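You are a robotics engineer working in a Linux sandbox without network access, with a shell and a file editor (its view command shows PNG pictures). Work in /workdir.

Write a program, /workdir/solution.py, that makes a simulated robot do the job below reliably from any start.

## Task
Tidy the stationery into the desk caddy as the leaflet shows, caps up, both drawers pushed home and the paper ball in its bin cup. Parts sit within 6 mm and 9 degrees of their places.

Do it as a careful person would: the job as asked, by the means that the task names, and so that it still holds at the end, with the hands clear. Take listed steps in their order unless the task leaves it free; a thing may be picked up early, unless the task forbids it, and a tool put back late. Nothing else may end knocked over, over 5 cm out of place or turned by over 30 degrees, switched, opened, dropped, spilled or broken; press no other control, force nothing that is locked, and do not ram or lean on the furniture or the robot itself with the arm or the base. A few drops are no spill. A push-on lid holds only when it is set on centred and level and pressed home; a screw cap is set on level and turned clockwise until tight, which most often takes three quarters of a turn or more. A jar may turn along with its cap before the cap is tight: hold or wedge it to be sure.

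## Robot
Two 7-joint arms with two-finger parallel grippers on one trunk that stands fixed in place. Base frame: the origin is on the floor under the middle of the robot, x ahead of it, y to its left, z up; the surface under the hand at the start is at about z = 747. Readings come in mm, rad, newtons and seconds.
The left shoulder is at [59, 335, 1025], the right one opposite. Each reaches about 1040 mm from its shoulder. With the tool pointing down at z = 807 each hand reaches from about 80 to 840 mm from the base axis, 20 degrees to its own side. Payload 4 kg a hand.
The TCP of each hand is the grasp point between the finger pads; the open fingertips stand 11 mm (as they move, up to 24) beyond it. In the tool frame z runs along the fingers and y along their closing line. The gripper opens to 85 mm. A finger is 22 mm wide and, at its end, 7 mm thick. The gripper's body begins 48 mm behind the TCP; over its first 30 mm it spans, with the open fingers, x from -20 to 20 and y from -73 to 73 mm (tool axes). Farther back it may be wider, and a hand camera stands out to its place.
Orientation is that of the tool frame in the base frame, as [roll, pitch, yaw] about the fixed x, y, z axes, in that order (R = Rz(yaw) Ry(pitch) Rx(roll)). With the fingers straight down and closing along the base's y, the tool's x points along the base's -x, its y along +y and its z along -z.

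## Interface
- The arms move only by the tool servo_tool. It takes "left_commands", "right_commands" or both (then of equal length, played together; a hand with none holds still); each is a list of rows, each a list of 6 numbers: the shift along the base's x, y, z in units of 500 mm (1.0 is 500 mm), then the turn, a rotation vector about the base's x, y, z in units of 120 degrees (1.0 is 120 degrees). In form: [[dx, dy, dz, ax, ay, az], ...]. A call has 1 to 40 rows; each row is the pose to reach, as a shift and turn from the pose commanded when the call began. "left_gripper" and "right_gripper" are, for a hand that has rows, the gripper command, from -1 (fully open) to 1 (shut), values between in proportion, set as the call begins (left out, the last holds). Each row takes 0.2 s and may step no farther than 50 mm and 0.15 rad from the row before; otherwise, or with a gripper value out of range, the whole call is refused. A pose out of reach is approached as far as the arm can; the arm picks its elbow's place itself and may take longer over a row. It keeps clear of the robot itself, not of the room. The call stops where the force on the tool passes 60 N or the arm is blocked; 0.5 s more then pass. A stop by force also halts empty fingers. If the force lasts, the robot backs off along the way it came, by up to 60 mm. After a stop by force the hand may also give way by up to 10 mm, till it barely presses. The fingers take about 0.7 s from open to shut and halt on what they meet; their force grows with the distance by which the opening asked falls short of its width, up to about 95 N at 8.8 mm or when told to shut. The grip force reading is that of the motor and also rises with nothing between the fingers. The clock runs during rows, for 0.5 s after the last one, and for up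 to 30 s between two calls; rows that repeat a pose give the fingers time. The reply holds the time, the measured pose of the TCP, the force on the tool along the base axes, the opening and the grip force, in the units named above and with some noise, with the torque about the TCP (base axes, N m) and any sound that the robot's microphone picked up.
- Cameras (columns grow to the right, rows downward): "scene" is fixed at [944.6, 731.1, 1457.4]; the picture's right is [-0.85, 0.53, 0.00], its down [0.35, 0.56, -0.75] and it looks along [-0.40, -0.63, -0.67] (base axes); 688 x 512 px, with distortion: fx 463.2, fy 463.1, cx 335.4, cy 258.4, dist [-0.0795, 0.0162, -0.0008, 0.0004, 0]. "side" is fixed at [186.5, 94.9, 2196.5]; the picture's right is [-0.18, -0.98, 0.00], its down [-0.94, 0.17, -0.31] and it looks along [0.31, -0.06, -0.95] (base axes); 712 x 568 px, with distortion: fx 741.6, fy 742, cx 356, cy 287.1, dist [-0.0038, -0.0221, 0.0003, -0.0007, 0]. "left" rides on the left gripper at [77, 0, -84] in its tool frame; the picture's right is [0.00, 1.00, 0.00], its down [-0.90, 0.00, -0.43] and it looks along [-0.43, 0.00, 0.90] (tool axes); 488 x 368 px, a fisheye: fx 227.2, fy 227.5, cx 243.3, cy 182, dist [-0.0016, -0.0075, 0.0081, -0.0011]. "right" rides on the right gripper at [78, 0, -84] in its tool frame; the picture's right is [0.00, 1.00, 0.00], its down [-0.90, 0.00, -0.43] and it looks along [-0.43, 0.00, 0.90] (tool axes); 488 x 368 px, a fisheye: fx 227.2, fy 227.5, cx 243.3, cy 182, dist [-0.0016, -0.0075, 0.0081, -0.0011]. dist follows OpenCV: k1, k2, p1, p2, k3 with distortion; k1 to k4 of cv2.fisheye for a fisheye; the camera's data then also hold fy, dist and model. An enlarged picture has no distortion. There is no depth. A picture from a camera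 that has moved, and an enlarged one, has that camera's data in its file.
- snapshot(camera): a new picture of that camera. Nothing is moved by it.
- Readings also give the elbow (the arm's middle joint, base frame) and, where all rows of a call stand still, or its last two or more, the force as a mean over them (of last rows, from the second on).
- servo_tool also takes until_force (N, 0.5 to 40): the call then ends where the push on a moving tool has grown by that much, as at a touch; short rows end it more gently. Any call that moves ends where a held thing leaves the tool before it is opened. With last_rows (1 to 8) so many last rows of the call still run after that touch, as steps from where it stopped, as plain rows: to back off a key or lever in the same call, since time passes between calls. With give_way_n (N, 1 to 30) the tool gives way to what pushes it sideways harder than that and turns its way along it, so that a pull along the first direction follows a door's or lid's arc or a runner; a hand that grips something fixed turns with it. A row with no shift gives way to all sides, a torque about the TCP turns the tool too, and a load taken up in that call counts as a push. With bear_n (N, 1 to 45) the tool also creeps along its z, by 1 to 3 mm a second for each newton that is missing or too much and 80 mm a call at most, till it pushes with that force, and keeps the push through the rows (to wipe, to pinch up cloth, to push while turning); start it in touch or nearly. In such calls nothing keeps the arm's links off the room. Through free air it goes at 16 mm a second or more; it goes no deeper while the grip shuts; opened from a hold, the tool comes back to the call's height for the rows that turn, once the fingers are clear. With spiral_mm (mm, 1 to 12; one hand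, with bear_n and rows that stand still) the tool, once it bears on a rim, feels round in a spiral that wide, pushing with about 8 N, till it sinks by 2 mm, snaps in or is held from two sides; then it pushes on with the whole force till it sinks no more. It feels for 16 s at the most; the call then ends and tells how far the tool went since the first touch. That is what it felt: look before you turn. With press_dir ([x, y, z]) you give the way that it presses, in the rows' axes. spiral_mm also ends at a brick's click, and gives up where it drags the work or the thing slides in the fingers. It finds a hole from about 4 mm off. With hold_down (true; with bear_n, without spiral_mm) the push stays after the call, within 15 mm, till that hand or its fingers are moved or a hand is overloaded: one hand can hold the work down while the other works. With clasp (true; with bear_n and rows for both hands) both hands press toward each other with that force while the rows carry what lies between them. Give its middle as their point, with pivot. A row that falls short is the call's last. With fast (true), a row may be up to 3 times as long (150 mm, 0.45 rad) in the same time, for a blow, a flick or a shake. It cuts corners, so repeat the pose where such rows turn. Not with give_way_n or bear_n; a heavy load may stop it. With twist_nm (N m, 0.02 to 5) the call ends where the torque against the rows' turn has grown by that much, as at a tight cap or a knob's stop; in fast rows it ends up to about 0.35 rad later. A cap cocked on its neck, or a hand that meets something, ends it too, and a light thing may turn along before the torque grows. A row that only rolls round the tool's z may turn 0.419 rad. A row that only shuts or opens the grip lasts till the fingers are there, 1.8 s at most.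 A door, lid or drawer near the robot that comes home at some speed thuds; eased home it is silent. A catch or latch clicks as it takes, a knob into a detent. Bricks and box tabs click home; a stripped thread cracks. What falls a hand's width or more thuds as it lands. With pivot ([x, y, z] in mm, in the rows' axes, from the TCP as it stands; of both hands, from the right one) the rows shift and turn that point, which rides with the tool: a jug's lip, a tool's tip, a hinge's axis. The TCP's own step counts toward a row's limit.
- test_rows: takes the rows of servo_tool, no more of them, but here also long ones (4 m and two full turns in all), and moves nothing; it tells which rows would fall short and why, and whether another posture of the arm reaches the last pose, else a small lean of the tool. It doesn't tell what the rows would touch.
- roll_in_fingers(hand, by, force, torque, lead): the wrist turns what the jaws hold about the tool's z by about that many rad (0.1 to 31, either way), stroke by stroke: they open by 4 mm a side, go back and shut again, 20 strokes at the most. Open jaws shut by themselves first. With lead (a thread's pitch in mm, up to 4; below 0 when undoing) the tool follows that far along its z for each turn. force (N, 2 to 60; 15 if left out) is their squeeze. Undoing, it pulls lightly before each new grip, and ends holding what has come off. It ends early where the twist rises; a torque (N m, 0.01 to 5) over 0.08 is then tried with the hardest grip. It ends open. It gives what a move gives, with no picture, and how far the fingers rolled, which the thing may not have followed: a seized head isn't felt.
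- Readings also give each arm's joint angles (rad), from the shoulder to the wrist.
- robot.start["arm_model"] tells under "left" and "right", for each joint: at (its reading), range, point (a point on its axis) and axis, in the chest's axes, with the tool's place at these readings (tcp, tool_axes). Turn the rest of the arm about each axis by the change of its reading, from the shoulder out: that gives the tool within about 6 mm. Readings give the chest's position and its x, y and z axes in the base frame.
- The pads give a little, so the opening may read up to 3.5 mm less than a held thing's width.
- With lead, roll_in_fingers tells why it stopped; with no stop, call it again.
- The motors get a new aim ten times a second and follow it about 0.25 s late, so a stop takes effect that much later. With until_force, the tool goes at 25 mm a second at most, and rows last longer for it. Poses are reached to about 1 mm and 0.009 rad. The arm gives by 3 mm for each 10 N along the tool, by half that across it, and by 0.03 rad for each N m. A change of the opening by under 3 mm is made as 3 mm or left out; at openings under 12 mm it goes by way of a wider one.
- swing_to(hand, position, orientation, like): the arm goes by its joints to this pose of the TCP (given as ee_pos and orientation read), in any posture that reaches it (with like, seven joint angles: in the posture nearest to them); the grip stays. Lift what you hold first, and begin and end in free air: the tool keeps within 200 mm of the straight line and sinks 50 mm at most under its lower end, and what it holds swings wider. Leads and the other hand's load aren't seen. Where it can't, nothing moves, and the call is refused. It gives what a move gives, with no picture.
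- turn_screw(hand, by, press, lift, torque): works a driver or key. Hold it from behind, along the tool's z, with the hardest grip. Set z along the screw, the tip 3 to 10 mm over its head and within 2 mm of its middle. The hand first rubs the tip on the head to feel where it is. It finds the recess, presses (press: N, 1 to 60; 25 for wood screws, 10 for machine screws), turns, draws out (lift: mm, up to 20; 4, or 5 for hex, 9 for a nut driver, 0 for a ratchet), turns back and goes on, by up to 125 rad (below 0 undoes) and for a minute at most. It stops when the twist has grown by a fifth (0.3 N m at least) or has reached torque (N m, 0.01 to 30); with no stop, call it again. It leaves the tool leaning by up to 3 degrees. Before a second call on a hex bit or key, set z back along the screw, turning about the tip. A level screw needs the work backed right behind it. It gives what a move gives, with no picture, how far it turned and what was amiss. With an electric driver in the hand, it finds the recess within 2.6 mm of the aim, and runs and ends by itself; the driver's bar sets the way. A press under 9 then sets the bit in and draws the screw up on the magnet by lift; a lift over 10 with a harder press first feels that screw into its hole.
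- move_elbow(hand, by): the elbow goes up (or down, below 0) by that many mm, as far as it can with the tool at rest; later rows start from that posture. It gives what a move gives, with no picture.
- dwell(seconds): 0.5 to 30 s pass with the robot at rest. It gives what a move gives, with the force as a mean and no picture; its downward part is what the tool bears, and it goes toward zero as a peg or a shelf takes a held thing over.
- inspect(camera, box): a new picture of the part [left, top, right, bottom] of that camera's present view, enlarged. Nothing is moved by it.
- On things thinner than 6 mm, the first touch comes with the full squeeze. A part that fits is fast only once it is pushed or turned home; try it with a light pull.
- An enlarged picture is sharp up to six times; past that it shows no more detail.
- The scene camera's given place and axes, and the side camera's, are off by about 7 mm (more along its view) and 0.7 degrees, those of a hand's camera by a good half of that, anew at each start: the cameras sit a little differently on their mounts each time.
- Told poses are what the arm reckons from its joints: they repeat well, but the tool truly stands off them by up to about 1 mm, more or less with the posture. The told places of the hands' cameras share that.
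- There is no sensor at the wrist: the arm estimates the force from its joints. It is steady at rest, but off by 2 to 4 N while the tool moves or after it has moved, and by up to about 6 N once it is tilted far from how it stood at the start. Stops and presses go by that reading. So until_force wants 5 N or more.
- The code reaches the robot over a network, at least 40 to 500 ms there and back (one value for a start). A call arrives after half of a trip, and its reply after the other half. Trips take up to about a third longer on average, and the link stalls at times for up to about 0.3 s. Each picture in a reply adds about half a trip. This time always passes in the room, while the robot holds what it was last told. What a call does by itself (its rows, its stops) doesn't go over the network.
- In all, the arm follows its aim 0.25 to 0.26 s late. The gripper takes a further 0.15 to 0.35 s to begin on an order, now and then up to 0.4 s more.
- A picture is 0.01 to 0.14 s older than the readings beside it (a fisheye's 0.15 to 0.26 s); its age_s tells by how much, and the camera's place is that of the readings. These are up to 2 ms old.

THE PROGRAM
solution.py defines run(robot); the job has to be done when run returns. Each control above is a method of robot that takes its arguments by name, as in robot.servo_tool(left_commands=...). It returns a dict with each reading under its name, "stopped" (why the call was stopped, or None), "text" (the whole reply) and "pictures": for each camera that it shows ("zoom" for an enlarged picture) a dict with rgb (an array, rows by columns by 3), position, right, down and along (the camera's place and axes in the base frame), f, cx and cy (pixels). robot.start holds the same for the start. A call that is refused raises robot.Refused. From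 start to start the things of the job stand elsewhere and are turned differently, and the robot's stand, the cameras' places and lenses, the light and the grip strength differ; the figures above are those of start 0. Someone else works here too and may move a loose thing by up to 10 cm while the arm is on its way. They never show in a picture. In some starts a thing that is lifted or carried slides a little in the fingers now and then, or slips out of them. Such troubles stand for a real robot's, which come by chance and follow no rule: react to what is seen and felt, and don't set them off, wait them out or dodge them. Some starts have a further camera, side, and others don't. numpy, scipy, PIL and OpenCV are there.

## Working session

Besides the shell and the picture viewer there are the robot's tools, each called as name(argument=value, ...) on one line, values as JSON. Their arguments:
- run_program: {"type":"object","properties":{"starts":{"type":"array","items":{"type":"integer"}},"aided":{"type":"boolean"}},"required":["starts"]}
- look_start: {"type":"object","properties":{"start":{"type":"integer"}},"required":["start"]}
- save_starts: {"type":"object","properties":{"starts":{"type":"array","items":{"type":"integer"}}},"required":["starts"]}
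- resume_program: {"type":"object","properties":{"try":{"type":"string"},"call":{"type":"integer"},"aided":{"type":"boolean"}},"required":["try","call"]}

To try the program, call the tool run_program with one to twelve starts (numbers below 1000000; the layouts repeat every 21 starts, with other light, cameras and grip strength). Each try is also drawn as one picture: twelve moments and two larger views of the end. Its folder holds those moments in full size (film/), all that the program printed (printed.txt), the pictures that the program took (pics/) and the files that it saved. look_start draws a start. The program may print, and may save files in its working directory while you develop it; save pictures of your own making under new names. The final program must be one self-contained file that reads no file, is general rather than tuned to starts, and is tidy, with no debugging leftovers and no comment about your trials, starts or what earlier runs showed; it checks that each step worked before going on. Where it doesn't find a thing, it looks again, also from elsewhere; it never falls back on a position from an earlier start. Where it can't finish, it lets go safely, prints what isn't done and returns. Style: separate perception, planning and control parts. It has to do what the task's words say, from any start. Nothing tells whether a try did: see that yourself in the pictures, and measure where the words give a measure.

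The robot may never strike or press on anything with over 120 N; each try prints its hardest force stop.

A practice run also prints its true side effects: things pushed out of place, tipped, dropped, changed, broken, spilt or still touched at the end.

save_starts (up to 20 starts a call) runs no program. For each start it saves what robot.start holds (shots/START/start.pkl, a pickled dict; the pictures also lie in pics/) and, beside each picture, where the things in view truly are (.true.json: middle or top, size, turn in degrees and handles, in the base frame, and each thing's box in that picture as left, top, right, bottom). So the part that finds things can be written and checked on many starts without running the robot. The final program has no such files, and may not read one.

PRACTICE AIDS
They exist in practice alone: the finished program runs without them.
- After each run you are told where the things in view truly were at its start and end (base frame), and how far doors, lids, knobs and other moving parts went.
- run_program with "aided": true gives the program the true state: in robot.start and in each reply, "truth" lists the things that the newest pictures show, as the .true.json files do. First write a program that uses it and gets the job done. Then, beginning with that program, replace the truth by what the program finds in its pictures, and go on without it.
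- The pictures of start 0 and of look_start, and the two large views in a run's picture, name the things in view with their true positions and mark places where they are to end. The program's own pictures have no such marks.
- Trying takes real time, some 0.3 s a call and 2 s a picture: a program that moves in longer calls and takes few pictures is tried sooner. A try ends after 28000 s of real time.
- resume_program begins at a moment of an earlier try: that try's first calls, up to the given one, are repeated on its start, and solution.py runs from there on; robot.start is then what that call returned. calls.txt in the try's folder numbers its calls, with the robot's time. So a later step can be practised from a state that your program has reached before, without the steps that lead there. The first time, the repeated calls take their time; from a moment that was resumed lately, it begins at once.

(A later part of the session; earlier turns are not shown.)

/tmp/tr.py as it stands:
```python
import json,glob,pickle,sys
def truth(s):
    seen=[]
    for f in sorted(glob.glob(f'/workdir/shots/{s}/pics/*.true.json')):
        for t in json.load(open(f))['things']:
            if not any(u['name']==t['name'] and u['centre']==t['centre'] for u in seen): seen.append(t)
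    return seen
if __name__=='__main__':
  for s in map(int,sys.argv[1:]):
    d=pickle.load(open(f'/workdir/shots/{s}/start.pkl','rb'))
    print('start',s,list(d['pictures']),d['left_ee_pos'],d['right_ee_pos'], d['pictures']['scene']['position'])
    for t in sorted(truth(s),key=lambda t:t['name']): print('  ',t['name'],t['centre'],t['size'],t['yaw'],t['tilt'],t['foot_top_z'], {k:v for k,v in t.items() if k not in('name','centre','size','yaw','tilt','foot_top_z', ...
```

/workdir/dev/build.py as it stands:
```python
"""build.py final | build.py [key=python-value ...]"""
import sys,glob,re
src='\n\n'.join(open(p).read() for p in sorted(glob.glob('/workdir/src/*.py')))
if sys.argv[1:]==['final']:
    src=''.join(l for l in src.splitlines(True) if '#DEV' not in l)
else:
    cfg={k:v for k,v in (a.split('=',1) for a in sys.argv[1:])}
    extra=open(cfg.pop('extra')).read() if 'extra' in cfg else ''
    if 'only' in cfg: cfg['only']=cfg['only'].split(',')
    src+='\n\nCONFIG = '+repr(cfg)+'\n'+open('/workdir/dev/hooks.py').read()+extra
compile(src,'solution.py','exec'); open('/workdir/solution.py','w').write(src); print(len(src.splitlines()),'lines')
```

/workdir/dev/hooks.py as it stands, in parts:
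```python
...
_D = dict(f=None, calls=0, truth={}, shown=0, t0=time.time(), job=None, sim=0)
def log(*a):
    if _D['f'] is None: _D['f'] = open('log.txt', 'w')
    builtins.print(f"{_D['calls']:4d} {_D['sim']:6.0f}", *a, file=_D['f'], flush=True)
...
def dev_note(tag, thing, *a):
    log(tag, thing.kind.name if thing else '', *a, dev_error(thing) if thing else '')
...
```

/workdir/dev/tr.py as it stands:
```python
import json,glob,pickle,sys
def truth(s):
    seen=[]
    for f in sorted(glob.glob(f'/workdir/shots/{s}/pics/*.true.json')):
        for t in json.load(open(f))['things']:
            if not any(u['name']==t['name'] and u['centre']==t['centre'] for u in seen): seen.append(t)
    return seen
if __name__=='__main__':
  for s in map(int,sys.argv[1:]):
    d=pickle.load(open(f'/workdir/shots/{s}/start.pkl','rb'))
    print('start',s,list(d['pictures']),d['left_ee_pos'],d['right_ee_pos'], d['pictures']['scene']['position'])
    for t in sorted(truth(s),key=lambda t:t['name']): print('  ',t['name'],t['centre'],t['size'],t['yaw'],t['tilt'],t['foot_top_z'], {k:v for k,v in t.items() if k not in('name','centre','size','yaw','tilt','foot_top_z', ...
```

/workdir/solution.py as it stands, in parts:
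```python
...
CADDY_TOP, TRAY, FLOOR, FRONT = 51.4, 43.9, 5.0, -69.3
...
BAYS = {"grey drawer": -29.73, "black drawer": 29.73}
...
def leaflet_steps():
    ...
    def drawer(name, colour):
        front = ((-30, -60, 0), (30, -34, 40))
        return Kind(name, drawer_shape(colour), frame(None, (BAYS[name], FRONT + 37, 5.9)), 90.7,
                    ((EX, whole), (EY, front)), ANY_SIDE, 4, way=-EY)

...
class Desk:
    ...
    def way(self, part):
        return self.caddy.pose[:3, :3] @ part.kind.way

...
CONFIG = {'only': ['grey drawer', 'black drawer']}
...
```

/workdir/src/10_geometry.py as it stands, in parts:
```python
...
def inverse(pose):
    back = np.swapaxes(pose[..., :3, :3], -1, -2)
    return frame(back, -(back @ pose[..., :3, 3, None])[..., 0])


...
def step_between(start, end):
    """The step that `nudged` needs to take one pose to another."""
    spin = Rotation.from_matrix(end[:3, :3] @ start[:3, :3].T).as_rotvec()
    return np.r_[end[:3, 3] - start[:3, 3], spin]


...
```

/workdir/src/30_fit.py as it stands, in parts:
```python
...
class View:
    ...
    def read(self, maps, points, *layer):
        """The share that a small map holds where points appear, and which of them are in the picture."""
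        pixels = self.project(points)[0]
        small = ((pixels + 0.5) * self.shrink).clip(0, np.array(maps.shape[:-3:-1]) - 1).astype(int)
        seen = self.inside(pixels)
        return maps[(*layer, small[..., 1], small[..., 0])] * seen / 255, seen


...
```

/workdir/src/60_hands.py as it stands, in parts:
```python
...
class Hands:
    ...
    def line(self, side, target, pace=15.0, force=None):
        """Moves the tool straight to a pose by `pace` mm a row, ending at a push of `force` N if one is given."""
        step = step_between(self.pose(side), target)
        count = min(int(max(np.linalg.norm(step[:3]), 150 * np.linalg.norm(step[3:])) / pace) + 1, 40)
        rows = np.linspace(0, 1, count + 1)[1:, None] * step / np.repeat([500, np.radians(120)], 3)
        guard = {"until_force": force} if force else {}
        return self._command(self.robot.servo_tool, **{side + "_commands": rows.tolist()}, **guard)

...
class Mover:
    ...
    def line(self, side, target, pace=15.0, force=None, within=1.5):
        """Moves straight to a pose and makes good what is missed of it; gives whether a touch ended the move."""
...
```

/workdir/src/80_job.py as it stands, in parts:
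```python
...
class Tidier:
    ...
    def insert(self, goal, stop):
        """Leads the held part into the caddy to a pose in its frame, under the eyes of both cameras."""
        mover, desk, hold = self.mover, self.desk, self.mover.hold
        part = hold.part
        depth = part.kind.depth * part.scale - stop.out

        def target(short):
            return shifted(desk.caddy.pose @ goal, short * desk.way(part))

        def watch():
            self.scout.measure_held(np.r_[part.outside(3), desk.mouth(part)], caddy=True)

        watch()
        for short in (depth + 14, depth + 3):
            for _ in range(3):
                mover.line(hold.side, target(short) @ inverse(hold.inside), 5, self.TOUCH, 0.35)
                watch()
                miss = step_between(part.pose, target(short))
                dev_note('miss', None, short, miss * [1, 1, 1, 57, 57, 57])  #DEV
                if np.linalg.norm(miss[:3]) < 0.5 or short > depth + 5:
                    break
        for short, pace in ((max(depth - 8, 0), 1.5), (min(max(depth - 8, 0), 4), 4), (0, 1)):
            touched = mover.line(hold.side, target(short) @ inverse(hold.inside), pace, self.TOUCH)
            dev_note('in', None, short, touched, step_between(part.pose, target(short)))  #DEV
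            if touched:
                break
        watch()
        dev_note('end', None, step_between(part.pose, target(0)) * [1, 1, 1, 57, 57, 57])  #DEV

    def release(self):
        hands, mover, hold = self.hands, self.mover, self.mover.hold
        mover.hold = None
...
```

```bash
cd /workdir/runs/012_start1 && grep -v '   swing\|   line' log.txt | cut -c1-220 | head -120
```

```text
  44     77 caddy  [np.float64(0.87), np.float64(0.44), np.float64(0.36)] 
  81    155 loose caddy | err [-1.94  0.54  0.33] dyaw 1 tilt 0 s 1.0172/1.021 foot 756.0
  81    155 calibrated caddy 756.6520610898151 [array([ 1.38, -1.11, -2.44,  0.23, -0.21, -0.03]), array([ 2.12, -0.55,  1.72, -0.36,  0.05,  0.27])] | err [-0.42  0.38 -0.11] dyaw 1 tilt 0 s 1.0213/1.021 foot 756.0
  81    155 tiles punch [np.float64(0.72), np.float64(0.41), np.float64(0.41), np.float64(0.22)] | err [ 0.57  0.55 -0.39] dyaw 0 tilt 0
  81    155 tiles stapler [np.float64(0.88), np.float64(0.88), np.float64(0.69), np.float64(0.68), np.float64(0.5), np.float64(0.44)] | err [ 0.08 -0.47 -0.35] dyaw 0 tilt 0
  81    155 tiles memo block [np.float64(0.8), np.float64(0.41)] | err [ 0.63  0.52 -1.45] dyaw 180 tilt 0
  81    155 tiles staple box [np.float64(0.77)] | err [ 0.38  0.29 -0.85] dyaw 180 tilt 0
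  81    155 tiles paste stick [np.float64(0.73)] | err [ 0.08  0.84 -0.56] dyaw 157 tilt 0
  81    155 tiles green marker [np.float64(0.25), np.float64(0.24), np.float64(0.22), np.float64(0.22)] | err [-14.58  -0.07  -1.89] dyaw -180 tilt 90
  81    155 tiles orange marker [np.float64(0.3), np.float64(0.3), np.float64(0.21), np.float64(0.2)] | err [-7.17  0.33 -0.96] dyaw 180 tilt 90
  81    155 tiles black drawer [np.float64(0.57), np.float64(0.52), np.float64(0.32), np.float64(0.32), np.float64(0.3)] | err [-0.05  1.06 -1.47] dyaw 0 tilt 0
  81    155 tiles tape [np.float64(0.75)] | err [-0.39 -0.25  0.22] dyaw -5 tilt 0
  81    155 tiles grey drawer [np.float64(0.39), np.float64(0.38), np.float64(0.35), np.float64(0.32), np.float64(0.31), np.float64(0.3)] | err [ 0.35 -1.42 -0.56] dyaw 0 tilt 0
  81    155 tiles correction fluid [np.float64(0.69), np.float64(0.34), np.float64(0.28), np.float64(0.25), np.float64(0.22), np.float64(0.19)] | err [0.28 0.94 0.06] dyaw -3 tilt 0
  81    155 tiles paper ball [np.float64(0.59), np.float64(0.38), np.float64(0.33), np.float64(0.3), np.float64(0.21), np.float64(0.0)] | err [-2.88  1.68  0.43] dyaw 76 tilt 0
  88    196 examine orange marker [np.float64(0.43), np.float64(0.25)] | err [-3.69  0.54 -1.67] dyaw 180 tilt 90
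  95    209 examine memo block [np.float64(0.91)] | err [ 0.33  0.4  -0.86] dyaw 180 tilt 0
 101    221 examine green marker [np.float64(0.26), np.float64(0.21)] | err [-13.71  -0.    -0.96] dyaw -180 tilt 90
 108    239 examine green marker [np.float64(0.23), np.float64(0.19)] | err [-13.31   0.09  -1.24] dyaw -180 tilt 90
 114    254 examine green marker [np.float64(0.61), np.float64(0.32)] | err [ 0.31 -0.58 -1.45] dyaw -180 tilt 90
 121    265 examine paper ball [np.float64(0.63)] | err [-1.55 -1.39  0.8 ] dyaw 78 tilt 0
 123    265 examine paste stick [np.float64(0.8)] | err [-0.14 -0.36 -1.78] dyaw 152 tilt 0
 131    281 examine black drawer [np.float64(0.75), np.float64(0.63)] | err [-0.27  0.35  0.53] dyaw 1 tilt 0
 142    303 examine grey drawer [np.float64(0.44), np.float64(0.39)] | err [-0.36 -0.46 -0.71] dyaw 0 tilt 0
 148    313 examine tape [np.float64(0.8)] | err [-0.53  0.02 -0.19] dyaw -5 tilt 0
 156    327 examine punch [np.float64(0.71), np.float64(0.2)] | err [0.49 0.7  0.68] dyaw -0 tilt 0
 160    332 examine correction fluid [np.float64(0.72)] | err [-0.36  0.15  0.19] dyaw -1 tilt 0
 169    351 examine staple box [np.float64(0.88)] | err [-0.26  0.08  0.63] dyaw 180 tilt 0
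 177    366 examine stapler [np.float64(0.72), np.float64(0.46)] | err [-0.29 -0.41  0.47] dyaw 0 tilt 0
 177    366 refined caddy 756.2144469430245 [array([ 1.77, -0.87, -2.93,  0.27, -0.22,  0.11]), array([ 1.77, -0.05,  1.04, -0.28,  0.1 ,  0.42])] | err [-0.39  0.18 -0.01] dyaw 0 tilt 0 s 1.0235/1.021 foot 756.0
 177    366 CHECKPOINT grey drawer rt 277 cpu 52
 177    366 plan grey drawer 1.2 l15/w55@[400.  74. 780.] > l15/w55@[560.   1. 787.]out36 rt 277
 190    399 recheck grey drawer 0.3 0.5 0.1 | err [ 0.3  -0.68 -0.27] dyaw 0 tilt 0
 198    410 held grey drawer 0.48 [-0.1  -0.42  0.1   0.71  0.07  0.14] False | err [ 0.08 -1.17 -0.2 ] dyaw 0 tilt 0
 198    410 plan grey drawer 0.8 l16/w55@[560.   1. 786.]out36 rt 305
 210    437 held grey drawer 0.64 [ 0.46  0.02  0.56  0.   -0.11  0.15] 0.79 | err [ 1.36 -0.28 -0.21] dyaw 0 tilt 1
 216    442 held grey drawer 0.61 [-0.11 -0.06  0.18 -0.04 -0.12 -0.04] 0.8 | err [ 1.26 -0.47 -0.33] dyaw -0 tilt 0
 216    442 miss  70.83214197300418 [-0.19 -0.11  0.31  0.29 -0.28 -0.24] 
 222    447 held grey drawer 0.62 [-1.52 -0.16 -0.56  0.    0.14 -0.09] 0.8 | err [-0.22  0.04 -0.42] dyaw -0 tilt 0
 222    447 miss  59.832141973004184 [ 2.35  0.51  0.42 -0.39 -0.34 -0.2 ] 
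 228    452 held grey drawer 0.58 [ 0.54  0.18  0.08 -0.04 -0.08 -0.03] 0.73 | err [ 0.53 -0.21 -0.49] dyaw -0 tilt 0
 228    452 miss  59.832141973004184 [-0.86 -0.14 -0.63  0.05 -0.   -0.16] 
 234    457 held grey drawer 0.63 [-0.47 -0.12  0.26  0.03 -0.03  0.03] 0.75 | err [ 0.25 -0.02  0.51] dyaw 0 tilt 0
 234    457 miss  59.832141973004184 [ 0.98  0.94  0.31  0.03 -0.12  0.33] 
 235    460 in  48.832141973004184 False [ 0.56  0.84 -0.09  0.   -0.   -0.  ] 
 236    463 in  4 False [-0.32 -0.22 -0.27  0.   -0.   -0.  ] 
 237    464 in  0 False [ 0.    0.32 -0.46  0.    0.    0.01] 
 240    466 held grey drawer 0.74 [ 0.63  0.23 -0.81 -0.06 -0.02  0.07] 0.17 | err [ 0.59  0.36 -0.37] dyaw 0 tilt 1
 240    466 end  [-1.27 -0.22  0.43  0.09  0.15  0.43] 
 253    493 push grey drawer False [ 2.07 -0.05  0.05  0.    0.01  0.  ] | err [ 0.59  0.36 -0.37] dyaw 0 tilt 1
 256    496 DONE grey drawer | err [35.36  1.06  0.14] dyaw 1 tilt 1
 256    496 CHECKPOINT black drawer rt 381 cpu 54
 256    496 plan black drawer 2.6 r15/w19@[ 799. -130.  801.] > r15/w19@[548. -66. 808.]out36 rt 381
 263    508 recheck black drawer 0.75 2.0 0.2 | err [-0.14  0.96 -0.18] dyaw 0 tilt 0
 271    519 held black drawer 0.67 [ 0.58 -0.24 -2.26 -0.14 -0.85 -0.65] False | err [-0.17  0.78 -1.4 ] dyaw 0 tilt 0
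 271    519 plan black drawer 0.9 r14/w19@[548. -68. 811.]out36 rt 398
 283    542 held black drawer 0.55 [ 0.56 -1.68 -1.5  -1.38 -0.9  -0.4 ] 0.22 | err [ 0.49 -0.21 -0.44] dyaw 0 tilt 2
 289    547 held black drawer 0.53 [ 0.1  -0.45  0.21  0.05 -0.09 -0.06] 0.23 | err [ 0.3   0.56 -0.69] dyaw -0 tilt 0
 289    547 miss  70.83214197300418 [ 0.59 -0.05  0.43 -0.1  -0.01 -0.15] 
 295    553 held black drawer 0.57 [ 0.01  0.08 -0.25 -0.02  0.08 -0.05] 0.18 | err [ 0.44  0.19 -0.62] dyaw -0 tilt 0
 295    553 miss  59.832141973004184 [-0.63 -0.25  0.28  0.31  0.27 -0.07] 
 301    558 held black drawer 0.55 [-0.19 -0.15  0.15 -0.03  0.02  0.03] 0.18 | err [ 0.43 -0.15 -0.94] dyaw -0 tilt 0
 301    558 miss  59.832141973004184 [-0.39  0.04  0.62 -0.03 -0.17 -0.04] 
 307    563 held black drawer 0.58 [-0.11  0.22 -0.09  0.   -0.08 -0.02] 0.19 | err [ 0.03 -0.36 -0.31] dyaw 1 tilt 0
 307    563 miss  59.832141973004184 [-0.02  0.26 -0.05 -0.02 -0.2   0.01] 
 308    566 in  48.832141973004184 False [ 0.13  0.16  0.49  0.    0.   -0.  ] 
 309    569 in  4 False [-0.74 -0.52 -0.01 -0.   -0.   -0.  ] 
 310    570 in  0 False [ 0.95 -0.22 -0.21 -0.   -0.   -0.  ] 
 313    572 held black drawer 0.56 [ 0.86  0.1   0.06  0.1   0.25 -0.4 ] 0.19 | err [ 0.79 -0.24 -1.  ] dyaw 0 tilt 0
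 313    572 end  [-0.29 -0.37 -0.18 -0.16 -0.39  0.33] 
 328    611 push black drawer False [ 1.31  0.34 -0.14  0.   -0.   -0.  ] | err [ 0.79 -0.24 -1.  ] dyaw 0 tilt 0
 329    612 DONE black drawer | err [36.36  0.39 -1.13] dyaw 1 tilt 0
 336    628 END rt 492 cpu 56
```

View /workdir/runs/012_start1/film.png

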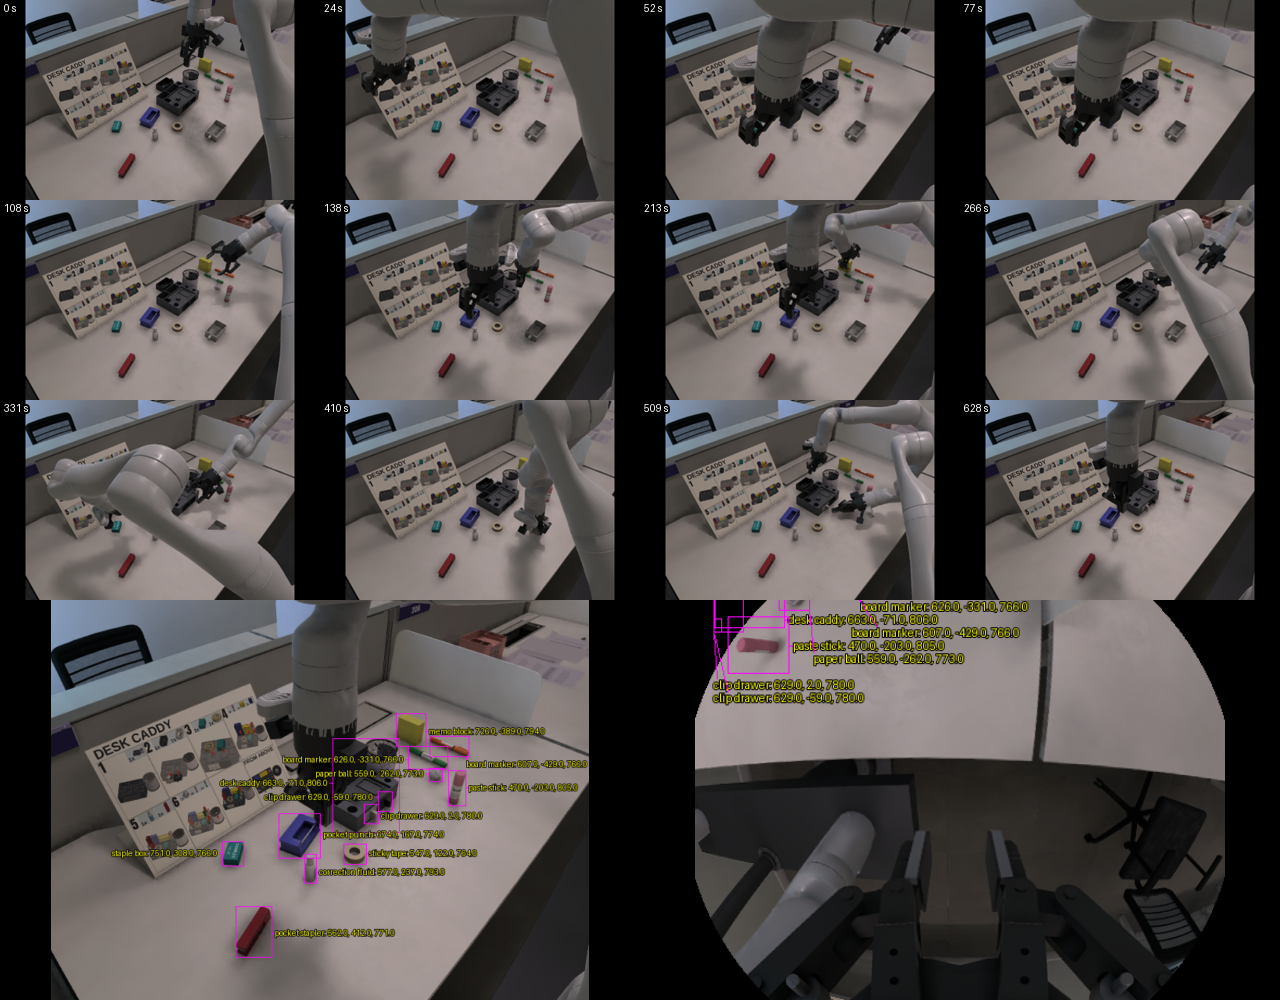

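```bash
cd /workdir/runs/012_start1 && awk '$1>=178 && $1<=256' log.txt | grep '   swing\|   line\|SOUND' | cut -c1-150; awk '$1>=325' log.txt | cut -c1-150; ls *.jpg | tr '\n' ' '
```

```text
 178    369    line  l 1 [0. 0. 0.] [609.4 340.6 902.3] F [0.3, 2.3, 0.2] w 65.1 0.1 65.5 
 179    372    swing r [617.  -68.1 947. ] qerr 0.01 perr 0.1 0.0 
 180    375    swing r [ 618.8 -188.8  990. ] qerr 0.01 perr 0.6 0.0 
 181    378    swing r [ 573.  -364.5 1018.9] qerr 0.0 perr 0.4 0.2 
 182    381    swing r [ 459.6 -560.1 1086.6] qerr 0.03 perr 0.6 0.0 
 183    382    swing l [562.7 294.2 917.9] qerr 0.03 perr 0.9 0.0 
 184    385    swing l [536.5 250.8 877.5] qerr 0.01 perr 0.2 0.1 
 185    388    swing l [502.5 203.2 850.2] qerr 0.01 perr 0.5 0.1 
 186    391    swing l [465.6 157.5 835.3] qerr 0.01 perr 0.5 0.2 
 187    394    swing l [430.5 117.6 831. ] qerr 0.0 perr 0.8 0.1 
 188    398    swing l [399.6  88.4 833.7] qerr 0.02 perr 0.3 0.0 
 191    402    line  l 10 [ -0.6  -13.   -47.65] [398.3  75.8 785.9] F [-1.1, 0.6, -0.2] w 65.1 0.0  
 192    403    line  l 4 [ 0.84 -1.88 -5.64] [399.7  73.2 780.4] F [-0.8, 0.8, -1.8] w 65.1 0.1  
 193    404    line  l 1 [-0.56  0.72 -0.14] [399.2  74.1 780.9] F [-0.5, 1.0, -1.6] w 65.1 0.0  
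 194    405    line  l 1 [-0.06 -0.18 -0.64] [399.1  73.8 779.4] F [-0.6, 1.4, -1.5] w 65.1 0.1  
 195    407    line  l 1 [0. 0. 0.] [399.1  73.9 779.6] F [-0.6, 1.4, -1.2] w 56.2 18.8 53.5 
 196    409    line  l 5 [ 0.04  0.02 45.66] [399.4  74.  825.8] F [-2.6, 0.6, -1.7] w 56.2 18.2  
 199    414    swing l [430.3  63.8 843.2] qerr 0.01 perr 0.3 18.7 
 200    417    swing l [461.1  56.1 865.1] qerr 0.02 perr 0.4 19.1 
 201    420    swing l [467.7  40.4 858.5] qerr 0.02 perr 0.7 18.7 
 202    424    swing l [478.1  21.8 855.4] qerr 0.0 perr 0.4 18.6 
 203    427    swing l [488.5  -1.1 855.5] qerr 0.0 perr 0.5 18.6 
 204    429    line  l 5 [  0.29   0.06 -69.54] [488.7  -0.8 785.9] F [-2.6, 0.7, -0.3] w 56.2 18.3  
 205    431    line  r 6 [ 0.  0. 80.] [ 460.3 -560.2 1166.3] F [0.5, -0.7, -0.9] w 85.1 0.0  
 206    433    swing r [ 479.3 -265.4 1034.9] qerr 0.02 perr 0.5 0.0 
 207    436    swing r [ 521.6 -166.8  924.8] qerr 0.01 perr 0.6 0.1 
 211    438    line  l 1 [-1.47 -0.7  -0.95] [487.8  -1.5 785. ] F [-2.0, 0.6, -1.0] w 56.2 18.7  
 212    439    line  l 1 [-0.47  0.1   0.25] [486.9  -2.1 786. ] F [-2.6, -0.5, -1.4] w 56.2 18.5  
 213    440    line  l 1 [ 0.43  0.7  -0.75] [487.8  -1.2 784.9] F [-2.5, 0.0, -1.5] w 56.2 18.9  
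 217    444    line  l 3 [10.59  0.2  -0.04] [498.1  -0.6 785.1] F [-2.9, 0.8, -1.3] w 56.2 18.3  
 218    445    line  l 1 [ 0.39 -0.4  -0.04] [498.1  -0.4 785.1] F [-2.9, 0.8, -1.2] w 56.2 18.4  
 219    446    line  l 1 [ 0.39 -0.6  -0.04] [498.8  -1.6 785.3] F [-2.8, 1.1, -1.8] w 56.2 18.2  
 223    449    line  l 1 [2.21 0.77 0.34] [501.1  -0.6 784.8] F [-2.1, 0.6, -2.1] w 56.2 18.4  
 224    450    line  l 1 [-0.09 -0.23  0.74] [501.   -0.9 786.1] F [-2.1, 0.6, -1.8] w 56.2 18.8  
 225    450    line  l 1 [ 0.01  0.07 -0.56] [501.  -1. 786.] F [-1.9, 0.3, -1.7] w 56.2 18.1  
 229    453    line  l 1 [-0.87 -0.18 -0.53] [500.   -1.6 784.8] F [-1.6, 0.4, -1.6] w 56.2 17.8  
 230    454    line  l 1 [0.13 0.52 0.57] [500.2   0.2 786. ] F [-1.6, 0.1, -1.5] w 56.2 18.2  
 231    455    line  l 1 [-0.07 -1.28 -0.63] [500.2  -1.4 784.8] F [-1.7, 0.5, -1.2] w 56.2 18.8  
 235    460    line  l 8 [11.93  1.03  0.08] [511.6  -1.3 785.2] F [-1.7, 1.2, -0.2] w 56.2 18.5  
 236    463    line  l 12 [45.35  2.07 -0.01] [557.3   0.9 785.5] F [-1.4, 0.3, -0.6] w 56.2 18.8  
 237    464    line  l 4 [ 3.65 -0.03 -0.3 ] [560.9   0.8 785.6] F [-1.3, 0.8, 1.8] w 56.2 18.7  
 241    468    line  l 1 [0. 0. 0.] [560.4   0.9 785.5] F [-1.4, 0.8, 0.0] w 65.5 0.1 65.5 
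 242    470    line  l 7 [-14.88  -0.11  52.95] [546.4   1.4 838.4] F [-1.0, -0.3, -2.7] w 65.5 0.1  
 243    472    line  l 1 [0. 0. 0.] [546.1   1.  837.9] F [-0.7, -0.2, -2.7] w 0.0 20.0 0.0 
 244    473    line  l 1 [ 0.  0. 10.] [545.6   0.9 848.2] F [-0.4, 0.5, -2.1] w 0.0 20.2  
 245    474    swing r [ 485.2 -178.6  953.8] qerr 0.0 perr 0.7 0.0 
 246    477    swing r [ 453.1 -339.8  919.5] qerr 0.01 perr 0.9 0.0 
 247    480    swing r [ 387.7 -478.9 1011.3] qerr 0.06 perr 0.5 0.1 
 248    482    swing r [ 259.5 -560.2 1085.9] qerr 0.0 perr 0.6 0.1 
 249    485    swing l [427.6   7.3 873. ] qerr 0.01 perr 0.8 19.8 
 250    487    swing l [499.7  -9.5 817.8] qerr 0.02 perr 0.5 19.9 
 251    488    line  l 2 [  0.32   0.32 -29.85] [499.8  -9.  788. ] F [-0.6, 2.5, 1.2] w 0.0 20.4  
 252    491    line  l 11 [43.93  0.97  0.04] [544.   -8.  787.8] F [-2.4, 1.1, -0.4] w 0.0 19.8  
 253    493    line  l 8 [4.73 0.1  0.25] [548.8  -8.  788.1] F [-1.6, 0.3, 0.1] w 0.0 19.9  
 254    494    line  l 2 [-14.06  -0.27  -0.08] [535.1  -7.7 788.6] F [-0.8, 1.6, -0.6] w 0.0 20.4  
 255    495    line  l 1 [-0.36 -0.57 -0.58] [534.4  -8.8 787.1] F [-0.7, 1.1, -0.7] w 0.0 20.2  
 256    496    line  l 1 [0.34 0.53 0.92] [534.4  -8.5 788.5] F [-0.6, 1.5, -0.2] w 0.0 20.7  
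 325    604    line  l 2 [  0.71   0.11 -29.63] [501.3 -70.6 788.5] F [-2.1, 0.5, 1.0] w 0.0 20.5  
 326    605    line  l 1 [-0.59  0.71 -0.73] [500.3 -69.2 787.8] F [-2.2, 0.7, 0.4] w 0.0 20.2  
 327    608    line  l 12 [45.09  0.49  0.04] [545.9 -68.9 787.3] F [-2.3, 1.4, 0.0] w 0.0 19.8  
 328    611    line  l 8 [4.49 0.32 0.54] [549.7 -68.3 787.7] F [-1.7, 1.8, -0.9] w 0.0 19.7  
 328    611 push black drawer False [ 1.31  0.34 -0.14  0.   -0.   -0.  ] | err [ 0.79 -0.24 -1.  ] dyaw 0 tilt 0
 329    612    line  l 2 [-13.3   -0.65   0.12] [536.5 -69.5 788.3] F [-0.7, 1.1, -1.6] w 0.0 20.7  
 329    612 DONE black drawer | err [36.36  0.39 -1.13] dyaw 1 tilt 0
 330    613    line  l 3 [ 0.  0. 30.] [537.  -68.9 818.5] F [1.0, 1.0, 0.2] w 0.0 20.3  
 331    616    swing l [566.8 136.5 916.9] qerr 0.0 perr 0.6 20.4 
 332    620    swing l [516.2 272.8 997.3] qerr 0.01 perr 0.8 20.2 
 333    623    swing l [ 460.6  330.  1086.1] qerr 0.01 perr 0.6 20.4 
 334    624    line  r 4 [ 0.  0. 50.] [ 259.6 -559.7 1136.6] F [1.1, 0.1, -0.8] w 29.6 0.1  
 335    626    swing r [ 225.6 -514.1 1174.3] qerr 0.03 perr 0.4 0.1 
 336    628    swing r [ 259.5 -560.2 1086.7] qerr 0.01 perr 0.7 0.0 
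 336    628 END rt 492 cpu 56
v0081_cal.jpg v0088_examine.jpg v0095_examine.jpg v0114_examine.jpg v0121_examine.jpg v0123_examine.jpg v0131_examine.jpg v0142_examine.jpg v0148_examine.jpg v0156_examine.jpg v0160_examine.jpg v0169_examine.jpg v0177_examine.jpg v0190_recheck.jpg v0198_held.jpg v0210_held.jpg v0216_held.jpg v0222_held.jpg v0228_held.jpg v0234_held.jpg v0240_held.jpg v0263_recheck.jpg v0271_held.jpg v0283_held.jpg v0289_held.jpg v0295_held.jpg v0301_held.jpg v0307_held.jpg v0313_held.jpg 
```

```bash
cd /workdir && cat > dev/cat.py <<'E'
"""cat.py folder name... -> my/a.png (pictures packed in rows, 3 wide unless W=)"""
import sys,glob,cv2,numpy as np,os
W=int(os.environ.get('W',3)); S=int(os.environ.get('S',400)); tiles=[]
for n in sys.argv[2:]:
    for f in sorted(glob.glob(f'/workdir/runs/{sys.argv[1]}*/v*{n}*.jpg')):
        im=cv2.imread(f)
        for r in range(0,im.shape[0],488):
            for c in range(0,im.shape[1],488):
                t=cv2.resize(im[r:r+488,c:c+488],(S,S),interpolation=cv2.INTER_AREA); cv2.putText(t,os.path.basename(f)[1:-4],(4,14),0,.45,(255,0,255),1); tiles.append(t)
while len(tiles)%W: tiles.append(0*tiles[0])
cv2.imwrite('/workdir/my/a.png',np.vstack([np.hstack(tiles[i:i+W]) for i in range(0,len(tiles),W)]))
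E
W=4 S=330 python3 dev/cat.py 012 0114 0190 0234 0240 0307
```

```text
(no output)
```

View /workdir/my/a.png

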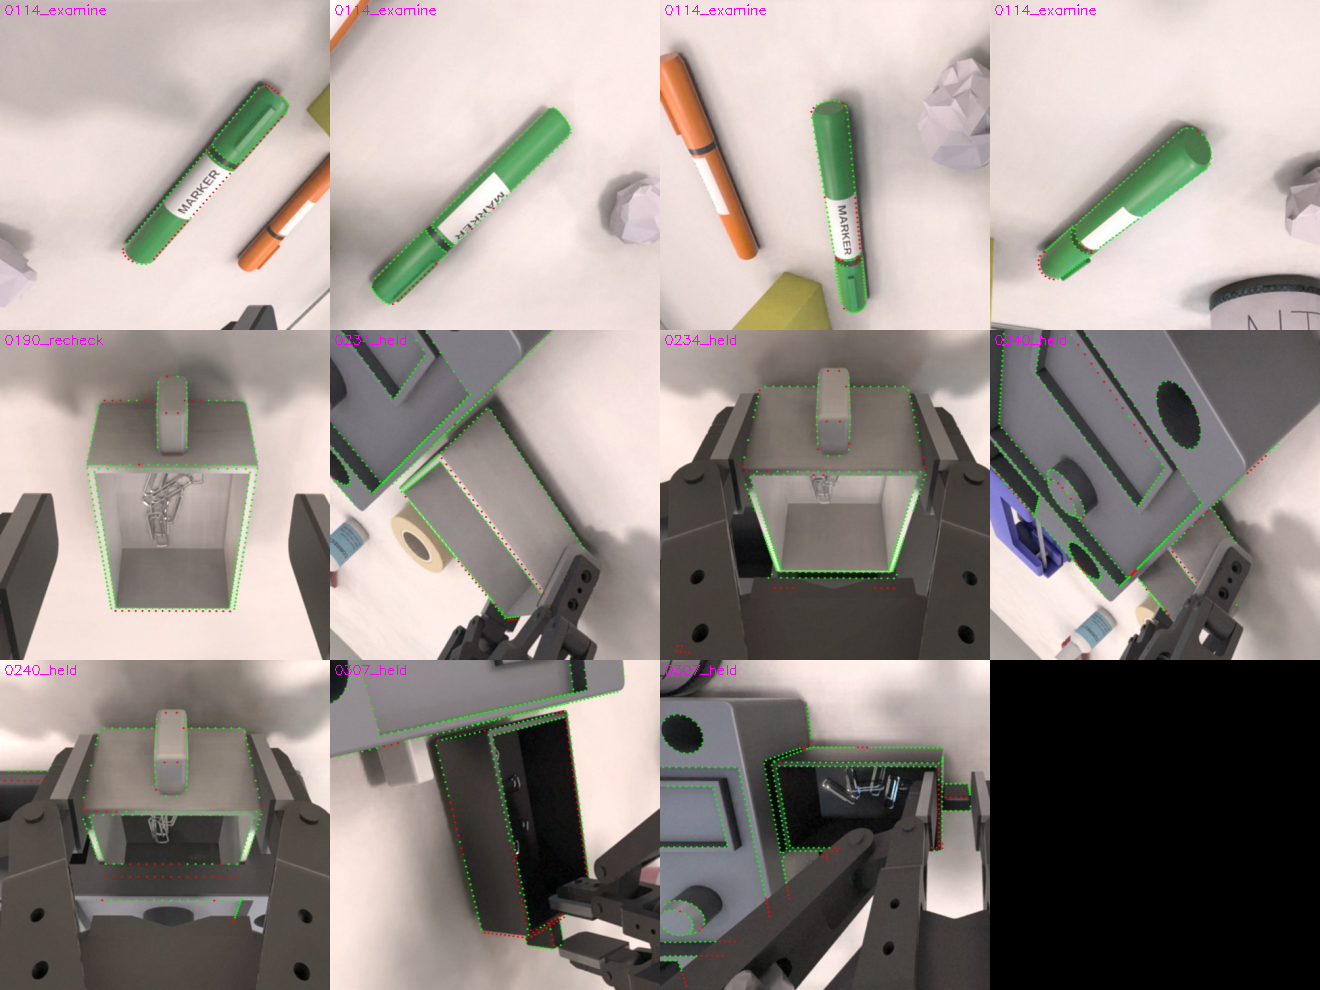

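```bash
cd /workdir && cat > dev/x1.py <<'E'
def _main(robot):
    r=_D['robot']; s='left'; last=_D['reading']; p0=np.array(last[s+'_ee_pos']); cmd=np.zeros(3)
    def mv(d,n=1,hold=0,tag='',**kw):
        nonlocal cmd,last
        rows=[list(np.r_[np.array(d)/500*min(i/n,1),0,0,0]) for i in range(1,n+1+hold)]
        q0=np.array(last[s+'_joint angles'])
        last=r.servo_tool(left_commands=rows,**kw); cmd=cmd+d
        log(tag,np.array(d),n,hold,'off',np.array(last[s+'_ee_pos'])-p0-cmd,'F',last[s+'_wrist_force'],'dq',np.round((np.array(last[s+'_joint angles'])-q0)*1000).astype(int),last['stopped'] or '', [(k,v) for k,v in last.items() if 'sound' in k or 'mic' in k])
    def truth():
        T=r.snapshot(camera='scene')['truth']; log([(t['name'][:6],t['centre'],t['size']) for t in T if t['name'] in('desk caddy','clip drawer')])
    truth()
    for i in range(8):
        mv([1.,0,0],2,2)
        if i%2: truth()
    log(last['text'])
    mv([-30.,0,40],4)
    for n,hold in((1,0),(4,0),(1,4)):
        for d in([0,0,0],[0,.5,0],[0,.5,0],[0,-.5,0],[0,-.5,0],[0,0,.5],[0,0,-.5],[0,0,-.5],[.5,0,0],[-.5,0,0]): mv(np.array(d,float),n,hold)
    for n in(1,4,12):
        for d in([0,0,8],[0,0,-8],[0,8,0],[0,-8,0]): mv(np.array(d,float),n)
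CONFIG['main']=_main
E
python3 dev/build.py state=/workdir/runs/012_start1/state0177.pkl extra=dev/x1.py; python3 dev/tr.py 1 | head -8
```

```text
2318 lines
start 1 ['scene', 'right', 'left', 'side'] [540.3, 59.7, 1087.3] [468.6, -275.3, 1050.8] [ 176.4  657.3 1472.2]
   board marker [626.0, -331.0, 766.0] [18.0, 20.0, 130.0] -93.0 90 [752.0, 780.0] 
   board marker [607.0, -429.0, 766.0] [18.0, 20.0, 130.0] 90.0 90 [752.0, 780.0] 
   clip drawer [400.0, 43.0, 774.0] [56.0, 110.0, 35.0] -179.0 0 [756.0, 791.0] 
   clip drawer [793.0, -86.0, 774.0] [56.0, 110.0, 35.0] 1.0 0 [756.0, 791.0] 
   correction fluid [577.0, 237.0, 793.0] [24.0, 24.0, 74.0] 6.0 0 [756.0, 830.0] 
   desk caddy [663.0, -71.0, 806.0] [269.0, 142.0, 99.0] -89.0 0 [756.0, 855.0] 
   memo block [726.0, -389.0, 794.0] [75.0, 35.0, 75.0] -2.0 0 [756.0, 831.0] 
```

resume_program(try="012_start1", call=253, aided=true)

```text
start 1: the program ran to its end; ended at 573 s after 56 calls; force stops 0; side effects: none; picture: runs/013_start1/film.png
truly, at the start (base frame, mm): desk caddy middle [663.0, -71.0, 806.0], turned -89.0 degrees; pocket punch middle [674.0, 167.0, 774.0], turned 106.0 degrees; pocket stapler middle [562.0, 412.0, 771.0], turned -72.0 degrees; memo block middle [726.0, -389.0, 794.0], turned -2.0 degrees; paste stick middle [470.0, -203.0, 805.0], turned -156.0 degrees; correction fluid middle [577.0, 237.0, 793.0], turned 6.0 degrees; board marker middle [626.0, -331.0, 766.0], turned -93.0 degrees; board marker middle [607.0, -429.0, 766.0], turned 90.0 degrees; sticky tape middle [547.0, 122.0, 764.0], turned 3.0 degrees; staple box middle [751.0, 308.0, 766.0], turned 38.0 degrees; clip drawer middle [400.0, 43.0, 774.0], turned -179.0 degrees; clip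 drawer middle [793.0, -86.0, 774.0], turned 1.0 degrees; paper ball middle [559.0, -262.0, 773.0], turned -76.0 degrees
truly, at the end (base frame, mm): desk caddy middle [665.0, -71.0, 806.0], turned -90.0 degrees; pocket punch middle [674.0, 167.0, 774.0], turned 106.0 degrees; pocket stapler middle [562.0, 412.0, 771.0], turned -72.0 degrees; memo block middle [726.0, -389.0, 794.0], turned -2.0 degrees; paste stick middle [470.0, -203.0, 805.0], turned -156.0 degrees; correction fluid middle [577.0, 237.0, 793.0], turned 6.0 degrees; board marker middle [626.0, -331.0, 766.0], turned -93.0 degrees; board marker middle [607.0, -429.0, 766.0], turned 90.0 degrees; sticky tape middle [547.0, 122.0, 764.0], turned 3.0 degrees; staple box middle [751.0, 308.0, 766.0], turned 38.0 degrees; clip drawer middle [636.0, 2.0, 780.0], turned -90.0 degrees; clip drawer middle [793.0, -86.0, 774.0], turned 1.0 degrees; paper ball middle [559.0, -262.0, 773.0], turned -76.0 degrees
truly, parts that move: end desk cable flap turns from 0 (shut) to 95 (open) degrees: -0 at the start, -0 to -0 on the way, -0 at the end
```

```bash
cd /workdir/runs/013_start1 && cut -c12-210 log.txt
```

```text
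 [('desk c', [663.0, -71.0, 806.0], [269.0, 142.0, 99.0]), ('clip d', [629.0, 2.0, 780.0], [56.0, 110.0, 35.0]), ('clip d', [793.0, -86.0, 774.0], [56.0, 110.0, 35.0])]
  [1. 0. 0.] 2 2 off [0.4 0.2 0.4] F [-2.1, 0.4, 0.4] dq [-2  0  2 -1  1 -2  4]  []
  [1. 0. 0.] 2 2 off [0.  1.  0.3] F [-2.4, 0.4, 0.7] dq [ 0 -2  0  0  0 -2  0]  []
 [('desk c', [663.0, -71.0, 806.0], [269.0, 142.0, 99.0]), ('clip d', [631.0, 3.0, 780.0], [56.0, 110.0, 35.0]), ('clip d', [793.0, -86.0, 774.0], [56.0, 110.0, 35.0])]
  [1. 0. 0.] 2 2 off [-0.6 -0.1  0.4] F [-3.1, 0.3, 1.0] dq [ 0  2  0 -4  0  2  2]  []
  [1. 0. 0.] 2 2 off [-0.7  0.4  0.5] F [-4.8, 0.6, 0.8] dq [-2  0  0 -2  0 -2  1]  []
 [('desk c', [663.0, -71.0, 806.0], [269.0, 142.0, 99.0]), ('clip d', [632.0, 2.0, 780.0], [56.0, 110.0, 35.0]), ('clip d', [793.0, -86.0, 774.0], [56.0, 110.0, 35.0])]
  [1. 0. 0.] 2 2 off [-0.8  0.3  0.6] F [-5.3, 0.9, 0.9] dq [ 0  0  0 -1  0  0  4]  []
  [1. 0. 0.] 2 2 off [-1.3  0.5  0.6] F [-5.6, 0.9, 0.9] dq [-1  0  1  0  0  0  0]  []
 [('desk c', [664.0, -71.0, 806.0], [269.0, 142.0, 99.0]), ('clip d', [633.0, 2.0, 780.0], [56.0, 110.0, 35.0]), ('clip d', [793.0, -86.0, 774.0], [56.0, 110.0, 35.0])]
  [1. 0. 0.] 2 2 off [-0.4  0.9  0.4] F [-5.5, 0.8, 0.9] dq [-2  1  0 -4  0 -2  3]  []
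  [1. 0. 0.] 2 2 off [-0.9  1.1  0.4] F [-5.7, 0.6, 0.9] dq [-2  0  0  0  2 -1  0]  []
 [('desk c', [665.0, -71.0, 806.0], [269.0, 142.0, 99.0]), ('clip d', [636.0, 2.0, 780.0], [56.0, 110.0, 35.0]), ('clip d', [793.0, -86.0, 774.0], [56.0, 110.0, 35.0])]
 time_s: 506.5
: [555.8, -7.0, 788.6]
ation: [2.159, 0.443, 2.402]
force: [-5.7, 0.6, 0.9]
orce: [-5.79, 0.6, 0.99]
: [0.12, -0.57, 0.04]
r_width: 0.0
_force: 20.4
angles: [0.876, 1.155, -0.325, 1.445, 1.452, 1.374, 1.628]
 [310.0, 38.1, 1197.0]
s: [259.8, -560.3, 1086.3]
tation: [3.14, 0.0, -0.002]
_force: [0.7, -1.0, -0.1]
force: [0.8, -0.95, -0.13]
e: [0.3, -0.03, -0.14]
er_width: 85.1
r_force: 0.1
 angles: [0.777, 0.216, 1.936, 1.772, -0.202, 1.45, 1.19]
: [138.0, -273.1, 1434.0]
 allow a turn about the tool's z of: [1.396, -4.712]
ion: [-0.1, -0.0, 1024.7]
 [[1.0, 0.0, 0.0001], [0.0, 1.0, 0.0], [-0.0001, 0.0, 1.0]]
  [-30.   0.  40.] 4 0 off [-0.1  0.4  0.3] F [-1.1, 1.7, -0.6] dq [ 28 -94 -24  75 -49  41  -1]  []
  [0. 0. 0.] 1 0 off [0.1 0.4 0. ] F [-0.9, 1.6, -0.6] dq [ 0  2  0 -2  0  0  1]  []
  [0.  0.5 0. ] 1 0 off [ 0.1 -0.1  0.1] F [-0.9, 1.6, -0.6] dq [0 0 0 0 0 0 0]  []
  [0.  0.5 0. ] 1 0 off [0.3 1.2 0.1] F [-1.6, 1.4, -0.2] dq [-2 -2  2  6  2 -1 -3]  []
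  [ 0.  -0.5  0. ] 1 0 off [ 0.3 -0.3  0.4] F [-1.4, 1.7, 0.0] dq [ 4  2 -2 -6 -2  1  3]  []
  [ 0.  -0.5  0. ] 1 0 off [0.3 0.4 0.3] F [-1.4, 1.7, 0.0] dq [-2  0  0  0  0  0  0]  []
  [0.  0.  0.5] 1 0 off [ 0.3  0.4 -0.2] F [-1.4, 1.7, 0.0] dq [0 0 0 0 0 0 0]  []
  [ 0.   0.  -0.5] 1 0 off [0.3 0.4 0.3] F [-1.4, 1.7, -0.1] dq [0 0 0 0 0 0 0]  []
  [ 0.   0.  -0.5] 1 0 off [ 0.2  0.3 -0.6] F [-1.5, 1.5, -0.3] dq [ 2  2  2  0  0  0 -1]  []
  [0.5 0.  0. ] 1 0 off [-0.3  0.3 -0.4] F [-1.5, 1.5, -0.1] dq [0 0 0 0 0 0 0]  []
  [-0.5  0.   0. ] 1 0 off [ 0.2  0.3 -0.4] F [-1.5, 1.5, -0.1] dq [0 0 0 0 0 0 0]  []
  [0. 0. 0.] 4 0 off [ 0.2  0.3 -0.4] F [-1.6, 1.5, -0.1] dq [0 0 0 0 0 0 0]  []
  [0.  0.5 0. ] 4 0 off [ 0.2 -0.2 -0.4] F [-1.6, 1.5, -0.1] dq [0 0 0 0 0 0 0]  []
  [0.  0.5 0. ] 4 0 off [ 0.4  1.1 -0.3] F [-1.4, 1.2, -0.5] dq [-2 -2  0  6  2 -3 -4]  []
  [ 0.  -0.5  0. ] 4 0 off [ 0.1 -0.1 -0.3] F [-1.3, 1.2, -0.6] dq [ 2  2  0 -6 -2  3  4]  []
  [ 0.  -0.5  0. ] 4 0 off [ 0.2  0.5 -0.2] F [-1.3, 1.2, -0.6] dq [ 0  0  0  0  0 -1  0]  []
  [0.  0.  0.5] 4 0 off [0.3 0.4 0.6] F [-1.2, 1.5, -1.0] dq [ 0 -2  0  0 -2  1  1]  []
  [ 0.   0.  -0.5] 4 0 off [ 0.4  0.4 -0.5] F [-1.0, 1.5, -0.8] dq [ 0  2  0  0  2 -1 -1]  []
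  [ 0.   0.  -0.5] 4 0 off [0.4 0.4 0.2] F [-1.0, 1.5, -0.8] dq [0 0 0 0 0 0 0]  []
  [0.5 0.  0. ] 4 0 off [-0.1  0.4  0.1] F [-1.0, 1.5, -0.9] dq [0 0 0 0 0 0 0]  []
  [-0.5  0.   0. ] 4 0 off [0.4 0.4 0.1] F [-1.0, 1.6, -0.9] dq [0 0 0 0 0 0 0]  []
  [0. 0. 0.] 1 4 off [0.4 0.4 0.1] F [-1.0, 1.5, -0.9] dq [0 0 0 0 0 0 0]  []
  [0.  0.5 0. ] 1 4 off [ 0.4 -0.1  0.1] F [-1.0, 1.6, -0.9] dq [0 0 0 0 0 0 0]  []
  [0.  0.5 0. ] 1 4 off [ 0.   0.1 -0.1] F [-1.1, 1.7, -1.1] dq [ 0  0  0  2  0  0 -2]  []
  [ 0.  -0.5  0. ] 1 4 off [0.  0.6 0. ] F [-1.1, 1.7, -1.0] dq [0 0 0 0 0 0 0]  []
  [ 0.  -0.5  0. ] 1 4 off [ 0.8  0.4 -0.3] F [-1.0, 1.8, -1.0] dq [ 0  0  0 -3  0  0  3]  []
  [0.  0.  0.5] 1 4 off [ 0.8  0.4 -0.7] F [-1.1, 1.8, -1.0] dq [0 0 0 0 0 0 0]  []
  [ 0.   0.  -0.5] 1 4 off [ 0.8  0.4 -0.2] F [-1.0, 1.8, -1.0] dq [0 0 0 0 0 0 0]  []
  [ 0.   0.  -0.5] 1 4 off [0.8 0.4 0.3] F [-1.0, 1.8, -1.0] dq [0 0 0 0 0 0 0]  []
  [0.5 0.  0. ] 1 4 off [0.3 0.4 0.3] F [-1.0, 1.8, -1.0] dq [0 0 0 0 0 0 0]  []
  [-0.5  0.   0. ] 1 4 off [0.8 0.4 0.3] F [-1.0, 1.8, -1.1] dq [0 0 0 0 0 0 0]  []
  [0. 0. 8.] 1 0 off [ 0.2  0.3 -0.5] F [-1.6, 1.6, -0.9] dq [-11 -11 -18   1   4  15   9]  []
  [ 0.  0. -8.] 1 0 off [0.2 0.1 0.5] F [-1.9, 1.5, -1.2] dq [  4  14   5  -1   3  -5 -12]  []
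  [0. 8. 0.] 1 0 off [ 0.4 -0.1 -0.1] F [-1.8, 1.0, -0.9] dq [ -9  -9   4  28   7 -12 -16]  []
  [ 0. -8.  0.] 1 0 off [-0.4  0.3  0.3] F [-1.3, 1.9, -0.2] dq [ 11   9  -2 -28  -9  10  16]  []
  [0. 0. 8.] 4 0 off [-0.2 -0.1 -0.3] F [-1.2, 3.4, -0.2] dq [ -2 -16  -2   1  -5   4  12]  []
  [ 0.  0. -8.] 4 0 off [0.2 0.1 0. ] F [-1.1, 3.1, -0.1] dq [  3  16   4  -1   5  -5 -12]  []
  [0. 8. 0.] 4 0 off [0.2 0.9 0.2] F [-1.3, 3.0, -0.1] dq [-10 -10   3  31   6 -11 -18]  []
  [ 0. -8.  0.] 4 0 off [0.1 0.  0.4] F [-1.0, 2.5, 0.2] dq [ 10   8  -1 -31  -7   9  20]  []
  [0. 0. 8.] 12 0 off [0.2 0.1 0. ] F [-1.1, 2.7, 0.0] dq [ -1 -14  -2   1  -6   3  10]  []
  [ 0.  0. -8.] 12 0 off [0.4 0.1 0.4] F [-0.6, 2.7, 0.8] dq [  3  14   3  -1   4  -5 -10]  []
  [0. 8. 0.] 12 0 off [0.2 0.9 0.6] F [-1.0, 3.0, 0.4] dq [-10 -10   4  31   7 -10 -18]  []
  [ 0. -8.  0.] 12 0 off [0.2 0.2 0.5] F [-1.1, 3.0, -0.4] dq [ 10  10   0 -31  -7   8  18]  []
 END rt 374 cpu 1
```

```bash
cd /workdir
python3 - <<'E'
p='/workdir/src/22_kit.py'; s=open(p).read()
s=s.replace("(BAYS[name], FRONT + 37, 5.9)), 90.7,","(BAYS[name], -28.7, 5.9)), 94.3,")
open(p,'w').write(s)
p='/workdir/src/80_job.py'; s=open(p).read()
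s=s.replace('''            if touched:
                break
        watch()
''','''            if touched:
                break
        if part.kind.way[2] and not stop.out and not touched:  #DEV
            touched = mover.line(hold.side, target(-6) @ inverse(hold.inside), 0.4, 5)  #DEV
            dev_note('floor', None, touched, step_between(target(0), part.pose))  #DEV
        watch()
''')
open(p,'w').write(s)
E
python3 dev/build.py state=/workdir/runs/012_start1/state0177.pkl "only=staple box,tape,punch,memo block,paste stick,correction fluid,stapler,paper ball,orange marker,green marker"
```

```text
2300 lines
```

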